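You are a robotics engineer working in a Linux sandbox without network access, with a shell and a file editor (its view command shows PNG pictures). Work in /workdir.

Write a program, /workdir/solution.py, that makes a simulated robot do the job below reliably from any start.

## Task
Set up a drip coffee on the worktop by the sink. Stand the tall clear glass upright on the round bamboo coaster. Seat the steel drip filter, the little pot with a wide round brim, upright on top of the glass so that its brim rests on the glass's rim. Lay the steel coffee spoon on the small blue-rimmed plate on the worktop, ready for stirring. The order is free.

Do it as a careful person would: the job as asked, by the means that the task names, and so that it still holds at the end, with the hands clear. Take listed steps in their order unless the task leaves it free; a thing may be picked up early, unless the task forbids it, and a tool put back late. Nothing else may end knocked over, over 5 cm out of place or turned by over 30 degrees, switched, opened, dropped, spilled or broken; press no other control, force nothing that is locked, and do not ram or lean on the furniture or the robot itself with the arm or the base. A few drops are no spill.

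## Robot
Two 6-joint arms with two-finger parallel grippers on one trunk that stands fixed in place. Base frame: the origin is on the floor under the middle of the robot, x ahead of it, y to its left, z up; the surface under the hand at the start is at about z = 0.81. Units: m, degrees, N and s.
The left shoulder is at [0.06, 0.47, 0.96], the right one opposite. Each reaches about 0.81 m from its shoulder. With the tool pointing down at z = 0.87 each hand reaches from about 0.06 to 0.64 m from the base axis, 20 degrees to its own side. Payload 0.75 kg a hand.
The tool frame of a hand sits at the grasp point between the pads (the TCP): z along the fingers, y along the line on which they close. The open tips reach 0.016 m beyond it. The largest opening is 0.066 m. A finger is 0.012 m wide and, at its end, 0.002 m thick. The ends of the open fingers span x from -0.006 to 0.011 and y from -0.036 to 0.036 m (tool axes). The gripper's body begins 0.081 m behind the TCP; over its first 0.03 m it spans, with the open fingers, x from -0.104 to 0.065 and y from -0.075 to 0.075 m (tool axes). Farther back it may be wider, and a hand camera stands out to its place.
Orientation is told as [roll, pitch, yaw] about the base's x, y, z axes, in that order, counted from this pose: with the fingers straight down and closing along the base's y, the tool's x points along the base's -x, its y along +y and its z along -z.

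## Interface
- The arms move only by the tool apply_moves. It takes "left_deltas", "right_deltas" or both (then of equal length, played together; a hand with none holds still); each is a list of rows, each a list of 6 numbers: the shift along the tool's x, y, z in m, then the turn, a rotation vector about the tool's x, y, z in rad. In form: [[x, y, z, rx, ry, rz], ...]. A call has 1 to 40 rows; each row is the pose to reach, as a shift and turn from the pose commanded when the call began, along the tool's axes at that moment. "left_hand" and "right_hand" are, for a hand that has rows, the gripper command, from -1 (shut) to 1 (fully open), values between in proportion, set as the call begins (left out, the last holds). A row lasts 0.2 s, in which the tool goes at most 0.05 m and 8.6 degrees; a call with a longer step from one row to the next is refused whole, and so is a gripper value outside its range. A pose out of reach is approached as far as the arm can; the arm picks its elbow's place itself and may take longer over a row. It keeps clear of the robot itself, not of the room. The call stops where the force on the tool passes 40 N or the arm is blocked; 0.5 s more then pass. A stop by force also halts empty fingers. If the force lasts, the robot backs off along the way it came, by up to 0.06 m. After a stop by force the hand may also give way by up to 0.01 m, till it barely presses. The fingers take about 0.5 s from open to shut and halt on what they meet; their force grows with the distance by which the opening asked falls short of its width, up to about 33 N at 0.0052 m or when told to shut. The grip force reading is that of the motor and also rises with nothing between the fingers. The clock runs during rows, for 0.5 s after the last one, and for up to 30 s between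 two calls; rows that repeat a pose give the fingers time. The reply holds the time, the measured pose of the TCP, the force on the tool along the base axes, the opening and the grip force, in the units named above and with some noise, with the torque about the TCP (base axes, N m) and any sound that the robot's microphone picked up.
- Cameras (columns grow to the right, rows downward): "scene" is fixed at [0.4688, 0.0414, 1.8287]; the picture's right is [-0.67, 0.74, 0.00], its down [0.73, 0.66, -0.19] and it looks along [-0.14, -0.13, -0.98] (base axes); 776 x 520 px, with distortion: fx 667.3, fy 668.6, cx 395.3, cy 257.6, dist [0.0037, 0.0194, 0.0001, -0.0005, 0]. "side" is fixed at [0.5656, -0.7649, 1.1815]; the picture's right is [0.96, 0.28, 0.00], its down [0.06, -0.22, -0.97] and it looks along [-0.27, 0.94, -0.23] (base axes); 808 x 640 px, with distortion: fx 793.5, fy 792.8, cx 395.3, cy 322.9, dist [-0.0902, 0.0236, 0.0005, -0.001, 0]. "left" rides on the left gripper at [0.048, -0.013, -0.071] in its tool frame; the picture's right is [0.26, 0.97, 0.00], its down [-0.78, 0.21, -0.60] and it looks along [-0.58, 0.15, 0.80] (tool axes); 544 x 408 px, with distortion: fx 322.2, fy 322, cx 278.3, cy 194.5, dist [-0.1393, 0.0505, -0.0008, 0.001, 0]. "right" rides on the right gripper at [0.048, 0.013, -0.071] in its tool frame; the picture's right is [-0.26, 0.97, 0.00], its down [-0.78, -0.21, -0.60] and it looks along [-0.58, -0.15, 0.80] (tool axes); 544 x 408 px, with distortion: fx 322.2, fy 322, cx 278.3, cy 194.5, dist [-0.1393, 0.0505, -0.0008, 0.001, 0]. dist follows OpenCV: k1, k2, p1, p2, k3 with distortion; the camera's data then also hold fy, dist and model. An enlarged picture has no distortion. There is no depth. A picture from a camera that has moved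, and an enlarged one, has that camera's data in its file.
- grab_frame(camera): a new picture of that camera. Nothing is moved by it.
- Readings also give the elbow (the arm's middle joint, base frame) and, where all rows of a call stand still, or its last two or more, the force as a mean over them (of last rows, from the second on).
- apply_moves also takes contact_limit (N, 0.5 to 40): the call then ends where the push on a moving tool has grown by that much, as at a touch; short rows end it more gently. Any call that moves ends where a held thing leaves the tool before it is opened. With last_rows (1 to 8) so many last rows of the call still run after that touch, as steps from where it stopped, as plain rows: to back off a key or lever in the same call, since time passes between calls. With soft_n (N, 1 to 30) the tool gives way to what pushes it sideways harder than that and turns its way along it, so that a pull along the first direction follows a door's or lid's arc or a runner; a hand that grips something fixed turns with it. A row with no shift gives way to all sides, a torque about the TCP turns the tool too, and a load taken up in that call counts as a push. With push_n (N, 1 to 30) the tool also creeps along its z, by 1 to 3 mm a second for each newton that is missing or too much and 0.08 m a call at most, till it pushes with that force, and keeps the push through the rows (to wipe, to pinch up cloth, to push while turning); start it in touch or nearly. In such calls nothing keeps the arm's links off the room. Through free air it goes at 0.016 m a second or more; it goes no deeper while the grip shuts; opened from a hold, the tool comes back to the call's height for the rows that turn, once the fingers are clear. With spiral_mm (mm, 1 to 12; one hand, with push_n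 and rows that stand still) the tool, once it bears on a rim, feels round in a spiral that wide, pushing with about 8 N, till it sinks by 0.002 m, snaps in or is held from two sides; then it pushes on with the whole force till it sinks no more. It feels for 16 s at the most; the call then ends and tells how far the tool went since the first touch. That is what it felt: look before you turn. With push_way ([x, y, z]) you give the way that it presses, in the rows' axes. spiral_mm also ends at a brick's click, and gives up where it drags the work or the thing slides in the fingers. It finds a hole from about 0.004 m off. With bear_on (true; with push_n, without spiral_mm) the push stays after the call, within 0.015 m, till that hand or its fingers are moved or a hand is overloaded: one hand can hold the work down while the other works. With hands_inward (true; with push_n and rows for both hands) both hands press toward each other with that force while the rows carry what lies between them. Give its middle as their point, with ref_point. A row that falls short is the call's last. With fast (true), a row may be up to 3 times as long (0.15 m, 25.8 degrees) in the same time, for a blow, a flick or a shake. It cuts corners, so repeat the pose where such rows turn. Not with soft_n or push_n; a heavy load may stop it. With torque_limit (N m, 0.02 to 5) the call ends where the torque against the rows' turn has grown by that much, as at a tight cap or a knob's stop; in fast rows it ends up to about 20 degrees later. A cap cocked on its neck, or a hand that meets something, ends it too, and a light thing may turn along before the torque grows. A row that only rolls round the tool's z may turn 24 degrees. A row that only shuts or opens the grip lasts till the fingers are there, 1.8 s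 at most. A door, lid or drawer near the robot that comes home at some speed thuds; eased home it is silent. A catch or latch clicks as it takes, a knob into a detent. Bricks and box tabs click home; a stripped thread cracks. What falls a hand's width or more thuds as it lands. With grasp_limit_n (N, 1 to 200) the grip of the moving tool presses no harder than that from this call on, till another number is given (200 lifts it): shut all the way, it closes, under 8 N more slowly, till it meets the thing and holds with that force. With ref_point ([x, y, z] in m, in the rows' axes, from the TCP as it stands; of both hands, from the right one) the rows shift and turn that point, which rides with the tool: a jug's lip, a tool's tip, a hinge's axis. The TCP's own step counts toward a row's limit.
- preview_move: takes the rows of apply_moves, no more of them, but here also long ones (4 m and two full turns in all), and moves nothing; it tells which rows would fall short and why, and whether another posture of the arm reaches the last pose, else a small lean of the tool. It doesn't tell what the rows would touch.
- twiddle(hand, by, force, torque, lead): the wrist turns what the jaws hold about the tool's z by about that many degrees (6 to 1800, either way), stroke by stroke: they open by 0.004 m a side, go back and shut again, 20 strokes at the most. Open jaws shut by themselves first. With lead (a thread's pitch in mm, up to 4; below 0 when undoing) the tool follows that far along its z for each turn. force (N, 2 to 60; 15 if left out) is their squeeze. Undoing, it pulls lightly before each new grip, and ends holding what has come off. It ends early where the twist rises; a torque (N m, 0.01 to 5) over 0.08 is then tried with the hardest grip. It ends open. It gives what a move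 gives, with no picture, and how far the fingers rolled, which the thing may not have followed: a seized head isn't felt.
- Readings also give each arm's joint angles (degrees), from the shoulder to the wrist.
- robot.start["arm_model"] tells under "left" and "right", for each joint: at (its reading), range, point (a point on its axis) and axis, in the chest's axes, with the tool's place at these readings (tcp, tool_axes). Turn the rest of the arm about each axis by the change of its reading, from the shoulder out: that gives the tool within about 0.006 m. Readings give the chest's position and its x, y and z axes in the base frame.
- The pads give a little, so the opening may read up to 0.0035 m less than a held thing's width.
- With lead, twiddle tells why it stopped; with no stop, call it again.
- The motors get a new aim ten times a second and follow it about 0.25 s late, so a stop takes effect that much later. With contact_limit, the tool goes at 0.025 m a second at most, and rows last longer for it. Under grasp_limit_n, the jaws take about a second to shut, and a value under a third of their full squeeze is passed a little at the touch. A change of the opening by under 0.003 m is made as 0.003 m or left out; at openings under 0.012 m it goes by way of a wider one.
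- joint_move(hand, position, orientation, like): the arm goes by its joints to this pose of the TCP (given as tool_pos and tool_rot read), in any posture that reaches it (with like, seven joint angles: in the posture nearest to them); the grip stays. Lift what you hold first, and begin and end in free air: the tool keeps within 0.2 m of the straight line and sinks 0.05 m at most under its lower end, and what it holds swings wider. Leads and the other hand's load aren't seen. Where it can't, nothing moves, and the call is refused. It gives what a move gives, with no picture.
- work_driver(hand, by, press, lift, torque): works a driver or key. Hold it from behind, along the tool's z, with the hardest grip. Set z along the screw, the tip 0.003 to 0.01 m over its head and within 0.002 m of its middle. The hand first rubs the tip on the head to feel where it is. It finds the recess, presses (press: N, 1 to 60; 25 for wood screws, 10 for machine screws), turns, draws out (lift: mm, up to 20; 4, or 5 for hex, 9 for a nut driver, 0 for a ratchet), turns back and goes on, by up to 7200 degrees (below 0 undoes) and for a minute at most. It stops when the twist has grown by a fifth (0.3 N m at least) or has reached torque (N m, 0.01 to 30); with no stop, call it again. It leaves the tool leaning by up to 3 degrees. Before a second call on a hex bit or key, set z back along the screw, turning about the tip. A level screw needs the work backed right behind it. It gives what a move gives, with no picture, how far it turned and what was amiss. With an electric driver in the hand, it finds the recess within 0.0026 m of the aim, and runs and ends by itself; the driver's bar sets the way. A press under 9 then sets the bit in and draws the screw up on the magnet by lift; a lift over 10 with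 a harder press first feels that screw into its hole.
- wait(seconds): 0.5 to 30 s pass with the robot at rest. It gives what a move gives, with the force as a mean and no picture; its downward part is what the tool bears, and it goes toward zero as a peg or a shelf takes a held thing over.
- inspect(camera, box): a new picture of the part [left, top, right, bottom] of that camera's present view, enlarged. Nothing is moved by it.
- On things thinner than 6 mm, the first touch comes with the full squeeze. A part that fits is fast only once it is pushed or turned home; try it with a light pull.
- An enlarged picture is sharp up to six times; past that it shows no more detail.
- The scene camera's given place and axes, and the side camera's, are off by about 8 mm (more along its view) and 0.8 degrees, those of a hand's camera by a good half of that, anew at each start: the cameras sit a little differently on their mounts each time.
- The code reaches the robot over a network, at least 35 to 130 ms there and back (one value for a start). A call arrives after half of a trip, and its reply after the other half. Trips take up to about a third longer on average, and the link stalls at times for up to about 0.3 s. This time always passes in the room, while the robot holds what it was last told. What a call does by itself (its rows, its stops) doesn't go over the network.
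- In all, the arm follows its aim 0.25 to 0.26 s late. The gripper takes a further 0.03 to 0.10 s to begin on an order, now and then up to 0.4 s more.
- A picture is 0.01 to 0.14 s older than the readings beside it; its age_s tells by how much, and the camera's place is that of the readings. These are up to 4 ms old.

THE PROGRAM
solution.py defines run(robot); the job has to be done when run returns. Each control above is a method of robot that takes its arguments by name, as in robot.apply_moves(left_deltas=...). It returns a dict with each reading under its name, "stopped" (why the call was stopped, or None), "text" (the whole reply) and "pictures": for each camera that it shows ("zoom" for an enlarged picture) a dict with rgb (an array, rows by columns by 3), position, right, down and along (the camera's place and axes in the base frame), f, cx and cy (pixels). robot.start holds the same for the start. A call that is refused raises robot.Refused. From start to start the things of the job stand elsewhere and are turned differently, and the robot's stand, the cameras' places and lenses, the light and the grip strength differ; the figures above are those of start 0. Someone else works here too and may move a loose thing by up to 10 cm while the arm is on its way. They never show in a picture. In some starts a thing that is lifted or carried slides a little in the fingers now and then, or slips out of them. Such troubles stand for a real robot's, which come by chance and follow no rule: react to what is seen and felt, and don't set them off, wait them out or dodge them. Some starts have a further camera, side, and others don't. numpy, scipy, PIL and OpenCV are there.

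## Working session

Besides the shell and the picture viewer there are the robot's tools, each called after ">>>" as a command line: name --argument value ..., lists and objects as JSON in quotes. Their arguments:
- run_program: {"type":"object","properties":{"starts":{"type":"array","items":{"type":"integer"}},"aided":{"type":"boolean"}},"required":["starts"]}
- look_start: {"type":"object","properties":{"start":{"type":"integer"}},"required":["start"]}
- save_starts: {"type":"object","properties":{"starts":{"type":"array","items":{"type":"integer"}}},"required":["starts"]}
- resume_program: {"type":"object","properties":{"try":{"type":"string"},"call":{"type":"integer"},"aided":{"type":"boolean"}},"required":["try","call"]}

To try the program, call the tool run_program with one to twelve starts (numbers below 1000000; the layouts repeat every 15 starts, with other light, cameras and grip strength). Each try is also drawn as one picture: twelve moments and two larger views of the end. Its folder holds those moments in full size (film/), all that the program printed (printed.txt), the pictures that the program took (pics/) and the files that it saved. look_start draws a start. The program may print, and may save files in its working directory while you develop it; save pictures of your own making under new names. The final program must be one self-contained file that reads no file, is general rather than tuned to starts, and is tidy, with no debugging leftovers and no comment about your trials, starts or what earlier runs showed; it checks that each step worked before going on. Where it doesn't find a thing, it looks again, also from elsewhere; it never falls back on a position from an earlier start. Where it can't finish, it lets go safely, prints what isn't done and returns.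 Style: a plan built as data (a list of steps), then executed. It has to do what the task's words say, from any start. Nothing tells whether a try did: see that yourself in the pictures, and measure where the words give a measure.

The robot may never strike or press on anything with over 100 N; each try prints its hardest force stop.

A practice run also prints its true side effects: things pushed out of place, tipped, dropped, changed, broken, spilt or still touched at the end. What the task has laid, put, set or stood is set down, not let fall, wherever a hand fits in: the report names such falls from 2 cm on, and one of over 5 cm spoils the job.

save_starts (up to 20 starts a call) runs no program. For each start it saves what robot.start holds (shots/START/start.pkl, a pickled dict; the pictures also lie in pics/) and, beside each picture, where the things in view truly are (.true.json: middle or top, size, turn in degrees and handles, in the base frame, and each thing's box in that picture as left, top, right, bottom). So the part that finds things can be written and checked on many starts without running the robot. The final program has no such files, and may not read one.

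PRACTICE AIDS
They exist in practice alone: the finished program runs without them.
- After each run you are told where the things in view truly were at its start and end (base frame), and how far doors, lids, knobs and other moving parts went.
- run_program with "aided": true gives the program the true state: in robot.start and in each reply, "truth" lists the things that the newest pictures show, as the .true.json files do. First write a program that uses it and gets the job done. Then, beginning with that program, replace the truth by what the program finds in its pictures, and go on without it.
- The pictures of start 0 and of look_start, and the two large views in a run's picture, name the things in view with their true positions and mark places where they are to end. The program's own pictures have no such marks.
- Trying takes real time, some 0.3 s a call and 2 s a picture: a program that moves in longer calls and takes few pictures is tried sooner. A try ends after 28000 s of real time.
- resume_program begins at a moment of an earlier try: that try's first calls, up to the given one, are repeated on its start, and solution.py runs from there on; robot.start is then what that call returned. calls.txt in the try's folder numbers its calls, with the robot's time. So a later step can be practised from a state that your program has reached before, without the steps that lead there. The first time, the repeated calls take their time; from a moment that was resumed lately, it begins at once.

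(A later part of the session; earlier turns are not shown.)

```bash
cd /workdir; cat src/p2_arm.py; cat src/dev_tail.py
```

```text
# ---------------------------------------------------------------- arms

DOWN = frame(turn=(0, np.pi, 0))
WIDE = 0.066


def about(axis, angles):
    return frame(turn=np.multiply.outer(angles, np.eye(3)["xyz".index(axis)]))


def lifted(pose, height):
    return frame((0, 0, height)) @ pose


def backed(tool, distance):
    return tool @ frame((0, 0, -distance))


def between(a, b, spacing=0.015):
    """Poses along the straight way from a to b, without a."""
    shift, turn = b[:3, 3] - a[:3, 3], turn_of(b @ np.linalg.inv(a))
    count = int(max(np.linalg.norm(shift) / spacing, np.linalg.norm(turn) / 0.1)) + 1
    share = np.arange(1, count + 1)[:, None] / count
    poses = frame(turn=share * turn) @ a
    poses[:, :3, 3] = a[:3, 3] + share * shift
    return list(poses)


class Arm:
    """One arm: its kinematics, its friction, and how its readings differ from the truth."""

    def __init__(self, robot, side):
        self.robot, self.side = robot, side
        self.take_readings(robot.start)
        model = robot.start["arm_model"][side]
        shoulder, elbow, wrist = np.array(model["point"])[[1, 3, 5]]
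        self.shoulder = shoulder + robot.start["chest position"]
        self.upper, self.fore = np.linalg.norm(elbow - shoulder), np.linalg.norm(wrist - elbow)
        self.hand = np.linalg.norm(np.array(model["tcp"]) - wrist)
        self.outward = np.sign(shoulder[1])
        self.shift, self.twist, self.located_at = np.zeros(3), frame(), frame()
        self.way, self.offset, self.stiction = np.zeros(6), np.zeros(6), np.zeros(6)
        self.command = self.command_for(self.joints(self.reading))
        self.mount = self.told_mount = np.linalg.inv(self.reading) @ View(robot.start["pictures"][side]).told
        self.mounted = False
        self.home = frame((0.29, 0.54 * self.outward, 1.09)) @ DOWN

    def take_readings(self, reply):
        turn = Rotation.from_euler("xyz", reply[self.side + "_tool_rot"], degrees=True).as_rotvec()
        self.reading = frame(reply[self.side + "_tool_pos"], turn) @ DOWN
        self.opening = reply[self.side + "_opening"]

    def tool(self):
        """Where the tool truly is."""
        pose = self.twist @ self.reading
        pose[:3, 3] = self.reading[:3, 3] + self.shift
        return pose

    def as_read(self, poses):
        readings = self.twist.T @ poses
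        readings[..., :3, 3] = poses[..., :3, 3] - self.shift
        return readings

    def wrist(self, poses):
        return poses[..., :3, 3] - self.hand * poses[..., :3, 2] - self.shoulder

    def slack(self, poses):
        """How much farther than to these true poses the arm could stretch."""
        return self.upper + self.fore - 0.005 - np.linalg.norm(self.wrist(self.as_read(poses)), axis=-1)

    def joints(self, poses, slack=0.0):
        """Joint angles for poses as read; what leaves less slack is drawn in level toward the shoulder."""
        x, y, z = np.moveaxis(self.wrist(poses), -1, 0)
        longest = self.upper + self.fore - 0.005 - slack
        out = np.minimum(np.hypot(x, y), np.sqrt(np.maximum(longest ** 2 - z * z, 0)))
        elbow = np.arccos(np.clip((out * out + z * z - self.upper ** 2 - self.fore ** 2)
                                  / (2 * self.upper * self.fore), -1, 1))
        pitch = np.arctan2(out, z) - np.arctan2(self.fore * np.sin(elbow), self.upper + self.fore * np.cos(elbow))
        swing = np.arctan2(y, x)
        rest = np.swapaxes(about("z", swing) @ about("y", pitch + elbow), -1, -2) @ poses
        return np.stack([swing, pitch, elbow, np.arctan2(rest[..., 1, 2], rest[..., 0, 2]),
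                         np.arccos(np.clip(rest[..., 2, 2], -1, 1)), np.arctan2(rest[..., 2, 1], -rest[..., 2, 0])], -1)

    def pose_at(self, joints):
        pose = frame(self.shoulder)
        for axis, angle, length in zip("zyyzyz", np.moveaxis(joints, -1, 0), (0, self.upper, self.fore, 0, 0, self.hand)):
            pose = pose @ about(axis, angle) @ frame((0, 0, length))
        return pose

    def skeleton(self, poses):
        """Points along the arm from the tool to the elbow."""
        swing, pitch = np.moveaxis(self.joints(poses)[..., :2], -1, 0)
        elbow = self.shoulder + self.upper * (about("z", swing) @ about("y", pitch))[..., :3, 2]
        tool, wrist = poses[..., :3, 3], self.shoulder + self.wrist(poses)
        return np.stack([tool, (tool + wrist) / 2, wrist, (wrist + elbow) / 2, elbow], -2)

    def strain(self, poses):
        """A cost that grows toward the ends of the arm's reach and of its joints' ranges.

        Near full stretch the joints' friction reads as a large force, which would stop the arm.
        """
        slack, joints = self.slack(poses), self.joints(self.as_read(poses)) / DEG
        cost = (np.maximum(0.075 - slack, 0) / 0.025) ** 2 + (np.maximum(slack - 0.36, 0) / 0.04) ** 2
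        cost += 0.4 * (joints[..., 3] / 60) ** 2 + 0.3 * (joints[..., 5] / 90) ** 2
        free = (slack > 0) & (np.abs(joints[..., 3]) < 100) & (np.abs(joints[..., 5]) < 160)
        return np.where(free & (joints[..., 4] > 15) & (joints[..., 4] < 120), cost, np.inf)

    def command_for(self, joints):
        """The pose to command so that the joints, against their sag and friction, come to these angles."""
        lever = self.upper * np.sin(joints[1]) + self.fore * np.sin(joints[1] + joints[2])
        sag = np.array([0, 3.5 * lever - 0.3, 0.35, 0, 0.15, 0]) * DEG + self.offset
        friction = np.array([0.16, 1.4 * lever + 0.35, 0.5, 0.12, 0.2, 0.14]) * DEG + self.stiction
        return self.pose_at(joints - sag + self.way * friction)

    def send(self, commands, **options):
        """Play commanded poses as rows; a stop ends the step."""
        for first in range(0, len(commands), 40):
            part = commands[first:first + 40]
            steps = np.linalg.inv(self.command) @ np.array(part)
            rows = [[*map(float, step[:3, 3]), *map(float, turn_of(step))] for step in steps]
            reply = self.robot.apply_moves(**{self.side + "_deltas": rows}, **options)
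            self.take_readings(reply)
            self.command = part[-1]
            if reply["stopped"]:
                self.way, self.offset, self.command = np.zeros(6), np.zeros(6), self.reading
                raise Setback(f"the {self.side} arm {reply['stopped']}")

    def glide(self, poses, pace=0.03, touching=False, opening=None):
        """Go through true poses, leading each joint by its friction; `pace` is the length of a row."""
        knots = self.joints(np.array([self.reading, *self.as_read(np.array(poses))]))
        fine = np.vstack([knots[:1]] + [np.linspace(a, b, 9)[1:] for a, b in zip(knots, knots[1:])])
        shifts = np.linalg.norm(np.diff(self.pose_at(fine)[:, :3, 3], axis=0), axis=1)
        effort = np.cumsum(np.r_[0, np.maximum(shifts, 0.25 * np.abs(np.diff(fine, axis=0)).max(1))]) / pace
        count = int(1.3 * effort[-1]) + 1
        share = np.arange(1, count + 1) / count
        eased = share - 0.7 * np.sin(2 * np.pi * share) / (2 * np.pi)
        path = np.column_stack([np.interp(eased * effort[-1], effort, column) for column in fine.T])
        commands, reached, former_way = [self.command], knots[0], self.way
        for joints in path:
            moving = np.abs(joints - reached) > 0.06 * DEG
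            self.way, reached = np.where(moving, np.sign(joints - reached), self.way), np.where(moving, joints, reached)
            commands += between(commands[-1], self.command_for(reached), 0.048)
        options = {} if opening is None else {self.side + "_hand": 2 * opening / WIDE - 1}
        self.send(commands[1:] + commands[-1:], **options)
        if not touching:
            self.learn(self.joints(self.reading) - reached, former_way, np.ptp(knots, axis=0).max() < 10 * DEG)

    def learn(self, error, former_way, near):
        """Put a joint's error down to its sag or, where it turned back on a short way, half to its friction."""
        turned_back = near * (self.way * former_way < 0)
        self.offset += 0.8 * error * (1 - turned_back / 2)
        self.stiction = np.clip(self.stiction - 0.4 * error * turned_back * self.way, -0.4 * DEG, 0.6 * DEG)

    def go_straight(self, pose, pace=0.015, touching=False):
        self.glide(between(self.tool(), pose), pace, touching)

    def miss(self, pose):
        return np.linalg.norm(self.tool()[:3, 3] - pose[:3, 3])

    def settle(self, pose, tolerance=0.001):
        """Close in on a true pose in free air."""
        for _ in range(4):
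            if self.miss(pose) < tolerance and np.linalg.norm(turn_of(self.tool() @ np.linalg.inv(pose))) < 1.2 * DEG:
                break
            self.go_straight(pose)

    def grip(self, opening):
        self.send([self.command] * 5, **{self.side + "_hand": 2 * opening / WIDE - 1})

    def travel(self, pose, height, opening=None):
        """Go to a pose with the empty hand, by way of a safe height."""
        def raised(low):
            high = lifted(low, max(0, height - low[2, 3]))
            return self.pose_at(self.joints(high, min(0.045, self.slack(low))))
        self.glide([raised(self.tool()), raised(pose), pose], opening=opening)

    def fit_mount(self, view):
        """Find how the camera sits on the hand from where it sees the fingers."""
        view, fingers = view.placed(self.mount), Fingers(self.opening)
        pose, _ = view.fit(fingers, frame(), [0.004, 0.004, 0.005, 0, 0, 0], draws=1600)
        pose, score = view.fit(fingers, pose, [0.0007, 0.0007, 0.0015, 0, 0, 0.008])
        if score > 0.5 and np.linalg.norm(pose[:3, 3]) < 0.02:
            self.mount, self.mounted = np.linalg.inv(pose) @ self.mount, True

    def hide_fingers(self, view):
        for side in (-1, 1):
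            corners = np.vstack([Fingers(self.opening).corners(back, side) for back in np.linspace(0, 0.07, 8)])
            view.cover(apply(self.tool(), corners))

    def look(self, grain):
        """A picture of the hand's camera; where it shows the wood, the hand's true pose is updated."""
        view = View(self.robot.grab_frame(camera=self.side)["pictures"][self.side])
        self.reading = view.told @ np.linalg.inv(self.told_mount)
        if not self.mounted:
            self.fit_mount(view)
        view = view.placed(self.tool() @ self.mount)
        self.hide_fingers(view)
        since = np.linalg.inv(self.located_at) @ self.reading
        moved = np.linalg.norm(since[:3, 3]) + 0.1 * np.linalg.norm(turn_of(since))
        located = grain.locate(view, np.repeat([0.001 + 0.025 * moved, (0.3 + 6 * moved) * DEG], 3))
        if located is not None:
            tool = located.pose @ np.linalg.inv(self.mount)
            shift, twist = tool[:3, 3] - self.reading[:3, 3], turn_of(tool @ np.linalg.inv(self.reading))
            if np.linalg.norm(shift) < 0.06 and np.linalg.norm(twist) < 14 * DEG:
                self.shift, self.twist, self.located_at = shift, frame(turn=twist), self.reading
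                return located
        return view


# ---- development only
import pickle as _pk, os as _os, time as _time, traceback as _tb
_S = {"log": [], "truth": {}, "n": 0, "clock": 0}
_N = {'tall glass': 'glass', 'bamboo coaster': 'coaster', 'drip coffee filter': 'filter', 'coffee spoon': 'spoon', 'small plate': 'plate'}


class _Spy:
    def __init__(self, robot):
        self._r, self.start, self.Refused = robot, robot.start, robot.Refused
        self._keep("start", {}, robot.start)

    def _keep(self, name, k, r):
        _S["log"].append((name, k, {a: b for a, b in r.items() if a != "pictures"}))
        _S["clock"] = r.get("clock", _S["clock"])
        for t in r.get("truth", []):
            if t["name"] in _N and t["centre"][1] > -0.45:
                n = _N[t["name"]]
                old = _S["truth"].get(n)
                if old and n != _S.get("held") and np.linalg.norm(np.subtract(old[0]["centre"], t["centre"])) > 0.004:
                    print("   >> MOVED", n, "call", len(_S["log"]) - 1, name, old[0]["centre"], "->", t["centre"], "tilt", t["tilt"], "last seen at call", old[1] - 1)
                _S["truth"][n] = (t, len(_S["log"]))
        if r.get("stopped") or "sound" in r.get("text", "") or "heard" in r.get("text", ""):
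            print("   !! call", len(_S["log"]) - 1, name, [l[:150] for l in r["text"].split("\n") if not l.startswith(("left", "right", "chest", "truth", "clock"))], _S.get("held"), _S["truth"].get(_S.get("held"), [{}])[0].get("centre"))

    def __getattr__(self, name):
        def call(**k):
            r = getattr(self._r, name)(**k)
            self._keep(name, k, r)
            return r
        return call


def note(what, name, pose, value, view=None, arm=None):
    t, at = _S["truth"].get(name, (None, 0))
    up = pose[:3, 2]
    np.set_printoptions(suppress=True, linewidth=200)
    if what == "at grasp":
        _S["held"] = name
    if what in ("still", "found"):
        _S["held"] = None
    mid = pose[:3, 3] + up * SHAPES[name].height / 2
    s = f"[{len(_S['log']) - 1:3d} {_S['clock']:5.1f}s] {what:11s} {name:7s} {np.round(mid * 1000, 1)} lean {np.round(up[:2] / DEG, 1)} v={np.round(value, 4)}"
    if t is not None and len(_S["log"]) - at < 1:
        s += f" | -true {np.round((mid - t['centre']) * 1000, 1)} tilt {t['tilt']}"
    if arm is not None:
        s += f" | sh {np.round(arm.shift * 1000, 1)} tw {np.round(turn_of(arm.twist) / DEG, 1)}"
    if view is not None:
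        job = _S.get("job")
        _S.setdefault("cases", []).append(dict(what=what, name=name, pose=pose, value=value, call=len(_S["log"]) - 1, view_pose=view.pose,
            clear=np.packbits(view.clear > 0.5), truth=t if len(_S["log"]) - at < 1 else None, things=dict(job.things),
            tool=arm.tool() if arm else None, opening=arm.opening if arm else None, side=arm.side if arm else None,
            held=job.held() if job.load else None, load_tool=job.load.arm.tool() if job.load else None))
        _S["n"] += 1
        im = np.clip(view.rgb[..., ::-1] * (0.6 + 0.4 * view.clear[..., None]), 0, 255).astype(np.uint8).copy()
        for u in view.project(apply(pose, SHAPES[name].outline(view.eye(pose))[:, :3])):
            if np.abs(u).max() < 3000:
                cv2.circle(im, tuple(np.round(u * 8).astype(int)), 8, (0, 255, 255), -1, cv2.LINE_AA, 3)
        _os.makedirs("dbg", exist_ok=True)
        cv2.imwrite(f"dbg/{len(_S['log']) - 1:03d}_{what.replace(' ', '')}_{name}.jpg", im)
    print(s)
    u = {"glass": "coaster", "filter": "glass", "spoon": "plate"}.get(name)
    if what in ("down", "still") and t is not None and u in _S["truth"] and (what, name) != _S.get("last") and (what == "down" or _S.get("last") == ("down", name)):
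        print("PLACED", what, name[:2], np.round(np.subtract(t["centre"], _S["truth"][u][0]["centre"]) * 1000).astype(int), "t%d" % t["tilt"])
        _S["last"] = (what, name)


_run = run
_init = Job.__init__


def _job_init(self, robot):
    _S["job"] = self
    _init(self, robot)


Job.__init__ = _job_init


def run(robot):
    try:
        _run(_Spy(robot))
    except Exception:
        _tb.print_exc()
        print(_tb.format_exc())
    print("." * 2000)
    _pk.dump(_S.get("cases", []), open("cases.pkl", "wb"))
```

```bash
cd /workdir; cat src/p3_job.py
```

```text
# ---------------------------------------------------------------- choosing a grasp

BITE = {"glass": 0.04, "filter": 0.042, "spoon": 0.012}
JAWS = {"glass": 0.034, "filter": 0.034, "spoon": 0.024}
ROLL = {"glass": 4.5 * DEG, "filter": -3 * DEG}
CLEARANCE, RESERVE = 0.018, 0.009
TILTS = np.arange(0, 56, 5) * DEG
YAWS = np.arange(-180, 180, 10) * DEG
Grasp = namedtuple("Grasp", "arm hold pick place")


def holds(name, arm):
    """Ways to hold a thing, as tool poses in its frame, each with a cost.

    The glass and the filter are wider than the jaws. They are pinched by their wall, on the side
    from which the hand's camera sees them whole, and so deep that the flat fingers still fit its curve.
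    """
    shape, to_tool = SHAPES[name], DOWN @ frame(-Fingers.tip)
    for tilt in TILTS:
        if name == "spoon":
            for x, yaw in itertools.product((0.005, -0.012, -0.03), (0, np.pi)):
                tip = frame((x, 0, 0.0015 + 0.005 * np.sin(tilt)), (0, 0, yaw))
                yield tip @ about("y", -tilt) @ to_tool, (tilt / 0.6) ** 2 + 25 * abs(x - 0.005)
        else:
            behind, ahead = np.tan(Fingers.NEAR + tilt), max(np.tan(Fingers.FAR - tilt), 0)
            depth = min(BITE[name] * np.cos(tilt), 0.8 * shape.wall_radius(shape.height) / (behind + ahead))
            z = shape.height - depth
            tip = frame((depth * (behind - ahead) / 4, -arm.outward * (shape.wall_radius(z) - 0.001), z))
            yield tip @ about("x", arm.outward * ROLL[name]) @ about("y", -tilt) @ to_tool, (tilt / 0.4) ** 2


def hand_points():
    """Points on the underside of the hand, in the tool frame."""
    fingers = [Fingers(0.03).corners(back, side) for back in (0.02, 0.04, 0.06, 0.08) for side in (-1, 1)]
    body = itertools.product((-0.03, 0, 0.03), np.linspace(-0.075, 0.075, 7), (-0.081,))
    cameras = itertools.product((-0.104, -0.08, -0.055, 0.048, 0.065), (-0.03, 0, 0.03), (-0.081,))
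    return np.vstack([*fingers, list(body), list(cameras)])


class Relief:
    """How high things stand on the worktop, to keep the hand and its load clear of them."""

    CELL, LOW, TALL, BACK = 0.005, 0.042, 0.25, 0.65

    def __init__(self, view, things):
        self.points, view = grid(self.CELL), view.without(things)
        flat, seen = view.sample(view.rgb, self.points), view.sample(view.clear, self.points) > 0.5
        self.wood, x = seen & is_wood(flat), self.points[..., 0]
        self.edge = x[np.argmax(self.wood.mean(1) > 0.25), 0]
        clutter = seen & ~self.wood & (x > self.edge + 0.01)
        height = np.where(x > self.BACK, clutter * self.TALL, (clutter & ~is_pale(flat)) * self.LOW)
        self.clutter = cv2.morphologyEx(height.astype(np.float32), cv2.MORPH_OPEN, np.ones((3, 3))) + TOP
        self.height = self.clutter

    def furnish(self, things, but):
        """Put the things of the job into the relief, but for the one that is to be moved."""
        self.height = self.clutter.copy()
        for name, pose in things.items():
            if name != but:
                under = np.linalg.norm(self.points[..., :2] - pose[:2, 3], axis=2) < SHAPES[name].radius
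                self.height[under] = np.maximum(self.height[under], pose[2, 3] + SHAPES[name].height)

    def at(self, image, points):
        cells = np.round((points[..., :2] - AREA[0]) / self.CELL).astype(int)
        return image[np.clip(cells[..., 0], 0, image.shape[0] - 1), np.clip(cells[..., 1], 0, image.shape[1] - 1)]

    def highest(self, points, margin):
        """The highest top within `margin` of each point."""
        size = 2 * int(round(margin / self.CELL)) + 1
        return self.at(cv2.dilate(self.height, cv2.getStructuringElement(cv2.MORPH_ELLIPSE, (size, size))), points)

    def is_free(self, pose, radius):
        """Whether a thing could stand on the bare worktop under a pose."""
        return self.highest(pose[:3, 3], radius + 0.015) < TOP + 0.002 and pose[0, 3] > self.edge + radius

    def crowding(self, tools):
        """A cost for tool poses that bring the hand near to things."""
        points = apply(tools, hand_points())
        near, close = ((self.highest(points, margin) + margin / 2 - points[..., 2]).max(-1) for margin in (0.03, 0.01))
        return 1.5 * (near > 0) + 12 * (close > 0) + 20 * np.maximum(close, 0)

    def blindness(self, cameras):
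        """A cost for camera poses that would see little of the wood."""
        rays = np.array([[x, y, 1] for x in np.linspace(-0.7, 0.7, 7) for y in np.linspace(-0.55, 0.1, 5)])
        eyes = cameras[..., None, :3, 3]
        rays = apply(cameras, rays) - eyes
        hits = eyes + rays * (eyes[..., 2:] - TOP) / np.maximum(-rays[..., 2:], 0.01)
        useful = self.at(self.wood, hits) & (np.linalg.norm(hits - eyes, axis=-1) < 0.5)
        useful &= ((hits[..., :2] > AREA[0]) & (hits[..., :2] < AREA[1])).all(-1)
        return 6 * np.maximum(0.45 - useful.mean(-1), 0)


def best_turn(arm, hold, poses, relief):
    """Of some poses of a held thing, the one that suits the arm best, and its cost."""
    tools = poses @ hold
    raised = lifted(tools, 0.025)
    cost = arm.strain(raised) + relief.crowding(tools) + relief.blindness(raised @ arm.mount)
    return poses[np.argmin(cost)], cost.min()


def turned(pose):
    return frame(pose[:3, 3]) @ about("z", YAWS)


def choose_grasp(arms, name, pose, goal, relief):
    """The arm and hold that serve both where the thing is and where it is to go."""
    options = []
    for arm in arms:
        for hold, cost in holds(name, arm):
            pick, pick_cost = best_turn(arm, hold, pose[None] if name == "spoon" else turned(pose), relief)
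            place, place_cost = best_turn(arm, hold, turned(goal), relief)
            options.append((cost + pick_cost + place_cost, Grasp(arm, hold, pick, place)))
    cost, grasp = min(options, key=lambda option: option[0])
    if not np.isfinite(cost):
        raise Setback(f"no arm reaches both the {name} and its place")
    return grasp


def choose_route(arm, name, hold, start, end, relief):
    """Poses of a carried thing from above `start` to above `end`: low, and round things rather than over them."""
    shape = SHAPES[name]
    foot = line((-0.075, 0, 0), (0.075, 0, 0), 9)[:, :3] if name == "spoon" else circle(shape.radius, 0, 12)
    points = np.vstack([foot, foot / 2, apply(hold, hand_points())])
    a, b, share = start[:3, 3] * [1, 1, 0], end[:3, 3] * [1, 1, 0], np.linspace(0, 1, 31)[:, None]
    swerves = np.array([[x, y, 0] for x, y in itertools.product(np.linspace(-0.12, 0.12, 9), repeat=2)])
    tracks = a + share * (b - a) + 4 * share * (1 - share) * swerves[:, None]
    walked = np.cumsum(np.linalg.norm(np.diff(tracks, axis=1, prepend=tracks[:, :1]), axis=2), axis=1)
    turn, options = yaw_of(np.linalg.inv(start) @ end), []
    for turn in (turn, turn - 2 * np.pi * np.sign(turn)):
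        poses = frame(tracks, (yaw_of(start) + share * turn) * [0, 0, 1])
        swept = apply(poses, points)
        tops = relief.highest(swept, 0.015)
        needed = (tops + RESERVE * (tops > TOP + 0.002) * (name != "spoon") - swept[..., 2]).max(-1)
        needed[:, [0, -1]] = np.maximum(needed[:, [0, -1]], [start[2, 3] - CLEARANCE, end[2, 3]])
        poses[..., 2, 3] = (needed[:, None] - 2 * np.abs(walked[:, None] - walked[..., None])).max(-1) + CLEARANCE
        risk = 60 * (poses[..., 2, 3] - TOP) + 10 * (tracks[..., 0] < relief.edge + 0.04)
        cost = np.minimum(arm.strain(poses @ hold), 50).max(1) + 10 * (1 + risk).mean(1) * walked[:, -1] + abs(turn)
        options.append((cost.min(), poses[np.argmin(cost)]))
    return min(options, key=lambda option: option[0])[1]


def choose_post(arm, aim, busy, relief):
    """A tool pose from which the idle hand's camera sees `aim` from the side, clear of the busy arm's points."""
    cameras = []
    for distance, bearing in itertools.product(np.arange(0.28, 0.56, 0.04), np.arange(50, 141, 10) * DEG * arm.outward):
        height = max(aim[2] + 0.62 * distance, 1.12)
        cameras.append(facing(np.r_[aim[:2] + distance * np.array([np.cos(bearing), np.sin(bearing)]), height], aim))
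    cameras = np.array(cameras)
    tools, eyes = cameras @ np.linalg.inv(arm.mount), cameras[:, :3, 3]
    apart = np.linalg.norm(arm.skeleton(tools)[:, :, None] - busy.reshape(-1, 3), axis=-1).min((1, 2))
    sights = aim + np.linspace(0.25, 0.7, 8)[:, None] * (eyes - aim)[:, None]
    blocked = (relief.highest(sights, 0.03) > sights[..., 2] - 0.02).any(1)
    cost = arm.strain(tools) + relief.blindness(cameras) + 8 * np.linalg.norm(eyes - aim, axis=1) + 2 * blocked
    cost += (np.maximum(0.28 - apart, 0) / 0.03) ** 2 + 20 * (eyes[:, 0] > relief.BACK - 0.08)
    return tools[np.argmin(cost)]


# ---------------------------------------------------------------- the job

Load = namedtuple("Load", "name arm origin")


class Job:
    SAFE_HEIGHT, EMPTY, LEAST_BITE, ATTEMPTS = 1.04, 0.0008, 0.019, 12
    FOUND = {"plate": 0.3, "coaster": 0.2, "filter": 0.25, "glass": 0.15, "spoon": 0.4}
    SEEN = {"plate": 0.35, "coaster": 0.3, "filter": 0.3, "glass": 0.22, "spoon": 0.3}
    CENTRED = {"glass": 0.015, "filter": 0.009, "spoon": 0.035}

    def __init__(self, robot):
        self.robot = robot
        self.arms = [Arm(robot, side) for side in ("left", "right")]
        for arm in self.arms:
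            arm.fit_mount(View(robot.start["pictures"][arm.side]))
        self.scene = View(robot.start["pictures"]["scene"])
        self.grain, self.relief = Grain(), None
        self.things, self.laid, self.tries = {}, {}, Counter()
        self.load = self.hold = self.first_bite = self.watcher = self.sight = None

    # ------------------------------------------------------------ looking

    def new_scene(self):
        return View(self.robot.grab_frame(camera="scene")["pictures"]["scene"]).placed(self.scene.pose)

    def enlarged(self, camera, view, things):
        """A new, enlarged picture of the part of a view that shows some things."""
        pixels = np.vstack([view.project(view.contour(name, pose)) for name, pose in things.items()])
        size = np.array(view.rgb.shape[1::-1])
        half = np.minimum(np.maximum(0.7 * np.ptp(pixels, axis=0), size / 10), size / 2)
        middle = np.clip((pixels.min(0) + pixels.max(0)) / 2, half, size - half)
        box = [int(value) for value in (*(middle - half), *(middle + half))]
        zoom = View(self.robot.inspect(camera=camera, box=box)["pictures"]["zoom"])
        return zoom.placed(view.pose @ np.linalg.inv(view.told) @ zoom.told)

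    def idle(self):
        return [arm for arm in self.arms if self.load is None or arm is not self.load.arm]

    def park(self):
        for arm in self.idle():
            if arm.miss(arm.home) > 0.05:
                arm.travel(arm.home, self.SAFE_HEIGHT, opening=WIDE)

    def calibrate(self):
        """Set the scene camera's height by the size at which it shows the plate and the coaster."""
        self.park()
        self.scene, errors = self.new_scene(), []
        for name in ("plate", "coaster"):
            pose, confidence = find(self.scene, name)
            if confidence > self.FOUND[name]:
                view = self.enlarged("scene", self.scene, {name: pose})
                errors.append(view.fit(SHAPES[name], pose, [0.003, 0.003, 0.012, 0, 0, 0], draws=1200)[0][2, 3] - TOP)
        self.scene = self.scene.placed(lifted(self.scene.pose, -np.mean(errors or [0])))
        self.grain.learn(self.scene)

    def outlooks(self):
        """One view of the worktop after another, each with the name of its camera."""
        yield "scene", self.scene
        yield "scene", self.new_scene()
        for arm in self.idle():
            for x, y in ((0.45, 0.2), (0.55, 0.05), (0.4, 0.05)):
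                arm.travel(frame((x, y * arm.outward, 1.08)) @ about("y", -0.3) @ DOWN, self.SAFE_HEIGHT, opening=WIDE)
                yield arm.side, arm.look(self.grain)
            self.park()

    def search(self, name, others):
        """The pose of a thing that may be anywhere on the worktop but where the others are."""
        for camera, view in self.outlooks():
            pose, confidence = find(view.without(others), name)
            note("search " + camera, name, pose, confidence)
            if confidence > self.FOUND[name]:
                pose, score = self.enlarged(camera, view, {name: pose}).fit_standing(name, pose, 0.002)
                note("found", name, pose, score)
                if score > self.SEEN[name]:
                    self.park()
                    return pose
        print(f"The {name} is not to be seen.")
        return None

    def resting(self, step):
        """The pose of a step's thing if it lies about where it was to be set, else None."""
        name, pose = step.thing, self.laid[step.thing]
        view = self.enlarged("scene", self.scene, {name: pose, step.onto: self.things[step.onto]})
        pose, confidence = find_near(view, name, pose, SHAPES[step.onto].radius / 2)
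        if name == "filter":
            pose, _ = view.fit(SHAPES[name], pose, [0.002, 0.002, 0, 0.03, 0.03, 0])
        note("still", name, pose, confidence, view=view)
        return pose if confidence > min(self.FOUND[name], self.SEEN[name]) else None

    def survey(self, plan):
        """Find all things anew; those that were set on others are first looked for there."""
        self.park()
        self.scene, found = self.new_scene(), {}
        for step in reversed(plan):
            if step.thing not in found and step.thing in self.laid and step.onto in self.things:
                pose = self.resting(step)
                if pose is not None:
                    found[step.thing] = pose
            if step.thing in found:
                found[step.onto] = self.things[step.onto]
        for name in SHAPES:
            pose = None if name in found else self.search(name, found)
            if pose is not None:
                found[name] = pose
        self.things = found
        self.grain.learn(self.scene.without(found))
        self.relief = Relief(self.scene, found)

    def goal(self, step):
        return frame(self.things[step.onto][:3, 3] + [0, 0, SEAT[step.thing]])

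    def is_done(self, step):
        if step.thing not in self.things or step.onto not in self.things:
            return False
        pose = self.things[step.thing]
        return gap(pose, self.goal(step)) < self.CENTRED[step.thing] and lean_of(pose) < 2.5 * DEG

    def watch(self, name, expected, tolerance):
        """The pose of a standing thing as the watching hand sees it; if in sight, it must be about as expected."""
        view = self.enlarged(self.watcher.side, self.sight, {name: expected})
        if self.load:
            view.cover(np.vstack([apply(backed(self.load.arm.tool(), back), hand_points()) for back in (0, 0.15)]))
            if view.sample(view.clear, view.contour(name, expected)[None]).mean() < 0.6:
                note("hidden", name, expected, 0)
                return expected
            view = view.without({self.load.name: self.held()})
        pose, score = view.fit_standing(name, expected, tolerance / 5)
        note("confirm", name, pose, score, view=view, arm=self.watcher)
        if score < 0.7 * self.SEEN[name] or gap(pose, expected) > tolerance:
            raise Setback(f"the {name} is not where it was seen")
        return pose

    def watch_load(self):
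        """The pose of the held thing as the watching hand sees it, or None."""
        name = self.load.name
        view = self.enlarged(self.watcher.side, self.sight, {name: self.held()})
        swings = [(0, 0)] + [(x, y) for x in (-0.07, 0.07) for y in (-0.07, 0.07) if name == "glass"]
        spread = [0.003, 0.003, 0.003, 0.04, 0.04, 0] if name == "glass" else [0.002, 0.002, 0.002, 0.01, 0.01, 0]
        fits = [view.fit(SHAPES[name], self.swung((x, y, 0)), spread, self.pinch(), draws=600) for x, y in swings]
        pose, score = max(fits, key=lambda fit: fit[1])
        note("watch held", name, pose, score, view=view)
        return pose if score > self.SEEN[name] else None

    # ------------------------------------------------------------ handling

    def pick(self, name, grasp):
        arm, pose = grasp.arm, grasp.pick
        arm.travel(backed(pose @ grasp.hold, BITE[name] + 0.05), self.SAFE_HEIGHT, opening=JAWS[name])
        for distance in (BITE[name] + 0.015, 0):
            view = arm.look(self.grain)
            pose, score = view.fit_standing(name, pose, 0.003)
            note("pick sees", name, pose, score, view=view, arm=arm)
            if score < self.SEEN[name]:
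                raise Setback(f"the {name} is not where it was seen")
            if distance:
                arm.settle(backed(pose @ grasp.hold, distance), 0.003)
        if name == "spoon":
            arm.settle(backed(pose @ grasp.hold, 0.005), 0.002)
            arm.go_straight(pose @ grasp.hold, 0.006, touching=True)
        else:
            arm.go_straight(pose @ grasp.hold, 0.008)
            arm.settle(pose @ grasp.hold, 0.0025)
        note("at grasp", name, arm.tool() @ np.linalg.inv(grasp.hold), arm.miss(pose @ grasp.hold))
        self.load, self.hold = Load(name, arm, pose), grasp.hold
        self.first_bite = self.bite()
        arm.grip(0)
        note("shut", name, arm.tool() @ np.linalg.inv(grasp.hold), arm.opening)
        arm.go_straight(lifted(pose, CLEARANCE) @ grasp.hold, 0.008)
        self.check_hold()

    def held(self):
        return self.load.arm.tool() @ np.linalg.inv(self.hold)

    def pinch(self):
        """Where the fingertips are, in the frame of the held thing."""
        return apply(self.hold, Fingers.tip[None])[0]

    def bite(self):
        """How far the fingertips reach down from the top of the held thing."""
        return SHAPES[self.load.name].height - self.pinch()[2]

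    def swung(self, turn):
        """The pose of the held thing if it had swung in the fingers."""
        return self.held() @ frame(self.pinch(), turn) @ frame(-self.pinch())

    def check_hold(self, upward=None):
        """See in the hand's camera how the thing sits in the fingers now; its axis may be known."""
        name, arm, _ = self.load
        if arm.opening < self.EMPTY:
            raise Setback(f"the {name} is not in the fingers")
        view, guess = arm.look(self.grain), self.held()
        if name == "spoon":
            fits = [view.fit(SHAPES[name], guess, [0.004, 0.0005, 0.002, 0, 0.08, 0.02], self.pinch(), draws=600)]
        else:
            view, spread, fits = view.uncovered(), [0.003, 0.001, 0.003, 0.04, 0.06, 0], []
            if upward is not None:
                guess, spread[3:5] = self.swung(np.cross([0, 0, 1], upward @ guess[:3, :3])), [0.005, 0.005]
            for slide in np.arange(0, BITE[name], 0.007):
                pose, score = view.fit(Pinched(SHAPES[name]), guess @ frame((0, 0, -slide)), spread,
                                       self.pinch() + [0, 0, slide], draws=600)
                fits.append((pose, score - 0.02 * (slide > 0)))
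        pose, score = max(fits, key=lambda fit: fit[1])
        note("held", name, pose, np.r_[score, arm.opening, (np.linalg.inv(self.held()) @ pose)[2, 3], turn_of(np.linalg.inv(self.held()) @ pose) / DEG], view=view, arm=arm)
        self.hold = np.linalg.inv(pose if score > self.SEEN[name] else guess) @ arm.tool()

    def check_bite(self):
        """A load that has slid far toward the fingertips is to be set down where there is room, and taken anew."""
        name, pose = self.load.name, self.held()
        loose = name != "spoon" and self.bite() < min(self.LEAST_BITE, self.first_bite - 0.01)
        if loose and pose[2, 3] < TOP + 0.05 and self.relief.is_free(pose, SHAPES[name].radius):
            self.load = self.load._replace(origin=frame((*pose[:2, 3], TOP)))
            raise Setback(f"the {name} is sliding out of the fingers")

    def carry(self, place):
        """Take the load to just above a place, with a look at it every hand's width."""
        name, arm, _ = self.load
        route = choose_route(arm, name, self.hold, self.held(), place, self.relief)
        note("route", name, route[15], np.round(route[::3, 2, 3] - TOP, 3))
        length = np.linalg.norm(np.diff(route[:, :3, 3], axis=0), axis=1).sum()
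        for leg in np.array_split(route, int(length / 0.14) + 1):
            self.check_bite()
            arm.glide(between(arm.tool(), leg[0] @ self.hold) + list(leg[1:] @ self.hold), 0.018)
            self.check_hold()

    def align(self, place):
        """Bring the load just over its place; returns that place as the carrying hand has to aim at it.

        Across its line of sight the watching hand knows best where the load is; along it, the carrying hand.
        """
        (name, arm, _), aim = self.load, place
        for above in (0.013, 0.009):
            arm.settle(lifted(aim, above) @ self.hold, 0.002)
            seen = self.watch_load()
            self.check_hold(seen[:3, 2] if seen is not None and name == "glass" else None)
            if seen is not None:
                error, sight = self.held()[:3, 3] - seen[:3, 3], seen[:3, 3] - self.sight.pose[:3, 3]
                aim = frame(error - 0.75 * (error @ sight) / (sight @ sight) * sight) @ place
        return aim

    def lower(self, place):
        """Lower the load till it bears on what is under it."""
        name, arm, _ = self.load
        if gap(self.held(), place) > 0.0015:
            arm.settle(lifted(place, 0.008) @ self.hold, 0.0015)
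        for depth in (0.001, 0.004):
            arm.go_straight(lifted(place, -depth) @ self.hold, 0.005, touching=True)
            note("down", name, self.held(), depth)
            if self.held()[2, 3] < place[2, 3] + 0.0015:
                break

    def release(self):
        name, arm, _ = self.load
        arm.grip(JAWS[name])
        self.load = None
        arm.go_straight(backed(arm.tool(), BITE[name] + 0.03), 0.012)

    def put_back(self):
        """Set the load down where it was taken from."""
        name, arm, origin = self.load
        for _ in range(3):
            with suppress(Setback):
                self.check_hold()
                if gap(self.held(), origin) > 0.015:
                    self.carry(origin)
                self.lower(frame((*self.held()[:2, 3], origin[2, 3]), (0, 0, yaw_of(self.held()))))
                break
        self.release()

    def perform(self, step):
        name = step.thing
        self.relief.furnish(self.things, but=name)
        grasp = choose_grasp(self.arms, name, self.things[name], self.goal(step), self.relief)
        arm, self.watcher = grasp.arm, self.arms[grasp.arm is self.arms[0]]
        note("grasp " + arm.side, name, grasp.pick, np.round([yaw_of(grasp.pick) / DEG, yaw_of(grasp.place) / DEG, 180 - lean_of(grasp.hold) / DEG, grasp.hold[1, 3], arm.slack(grasp.pick @ grasp.hold), arm.slack(grasp.place @ grasp.hold)], 3))
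        route = choose_route(arm, name, grasp.hold, grasp.pick, grasp.place, self.relief) @ grasp.hold
        busy = arm.skeleton(np.concatenate([route, lifted(route[[0, -1]], 0.12)]))
        post = choose_post(self.watcher, grasp.place[:3, 3] + [0, 0, 0.02], busy, self.relief)
        self.watcher.travel(post, self.SAFE_HEIGHT, opening=WIDE)
        self.sight = self.watcher.look(self.grain)
        target = self.things[step.onto] = self.watch(step.onto, self.things[step.onto], 0.018)
        place = self.goal(step) @ about("z", yaw_of(grasp.place))
        self.pick(name, grasp)
        self.laid[name] = place
        self.watch(step.onto, target, 0.009)
        self.carry(place)
        self.watch(step.onto, target, 0.009)
        self.lower(self.align(place))
        self.release()

    def next_step(self, plan):
        """Of the steps that are open and can be begun, the one that has been tried least."""
        open_steps = [step for step in plan if not self.is_done(step)]
        unplaced = {step.thing for step in open_steps}
        covered = {step.onto for step in plan if step not in open_steps}
        ready = [step for step in open_steps if {step.thing, step.onto} <= set(self.things)
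                 and step.onto not in unplaced and step.thing not in covered]
        return min(ready, key=lambda step: self.tries[step] // 2, default=None)

    def advance(self, plan, may_begin):
        """Free the hands, look at the worktop and do one more step; False where none is begun."""
        if self.load:
            self.put_back()
        if self.relief is None:
            self.calibrate()
        self.survey(plan)
        step = self.next_step(plan)
        if step is None or not may_begin:
            return False
        self.tries[step] += 1
        self.perform(step)
        return True

    def execute(self, plan):
        for attempt in range(self.ATTEMPTS + 3):
            try:
                if not self.advance(plan, attempt < self.ATTEMPTS):
                    break
            except (Setback, self.robot.Refused) as setback:
                print("Setback:", setback)
        for step in plan:
            print(f"{step.thing} on the {step.onto}:", "done" if self.is_done(step) else "NOT done")


def run(robot):
    Job(robot).execute(PLAN)
```

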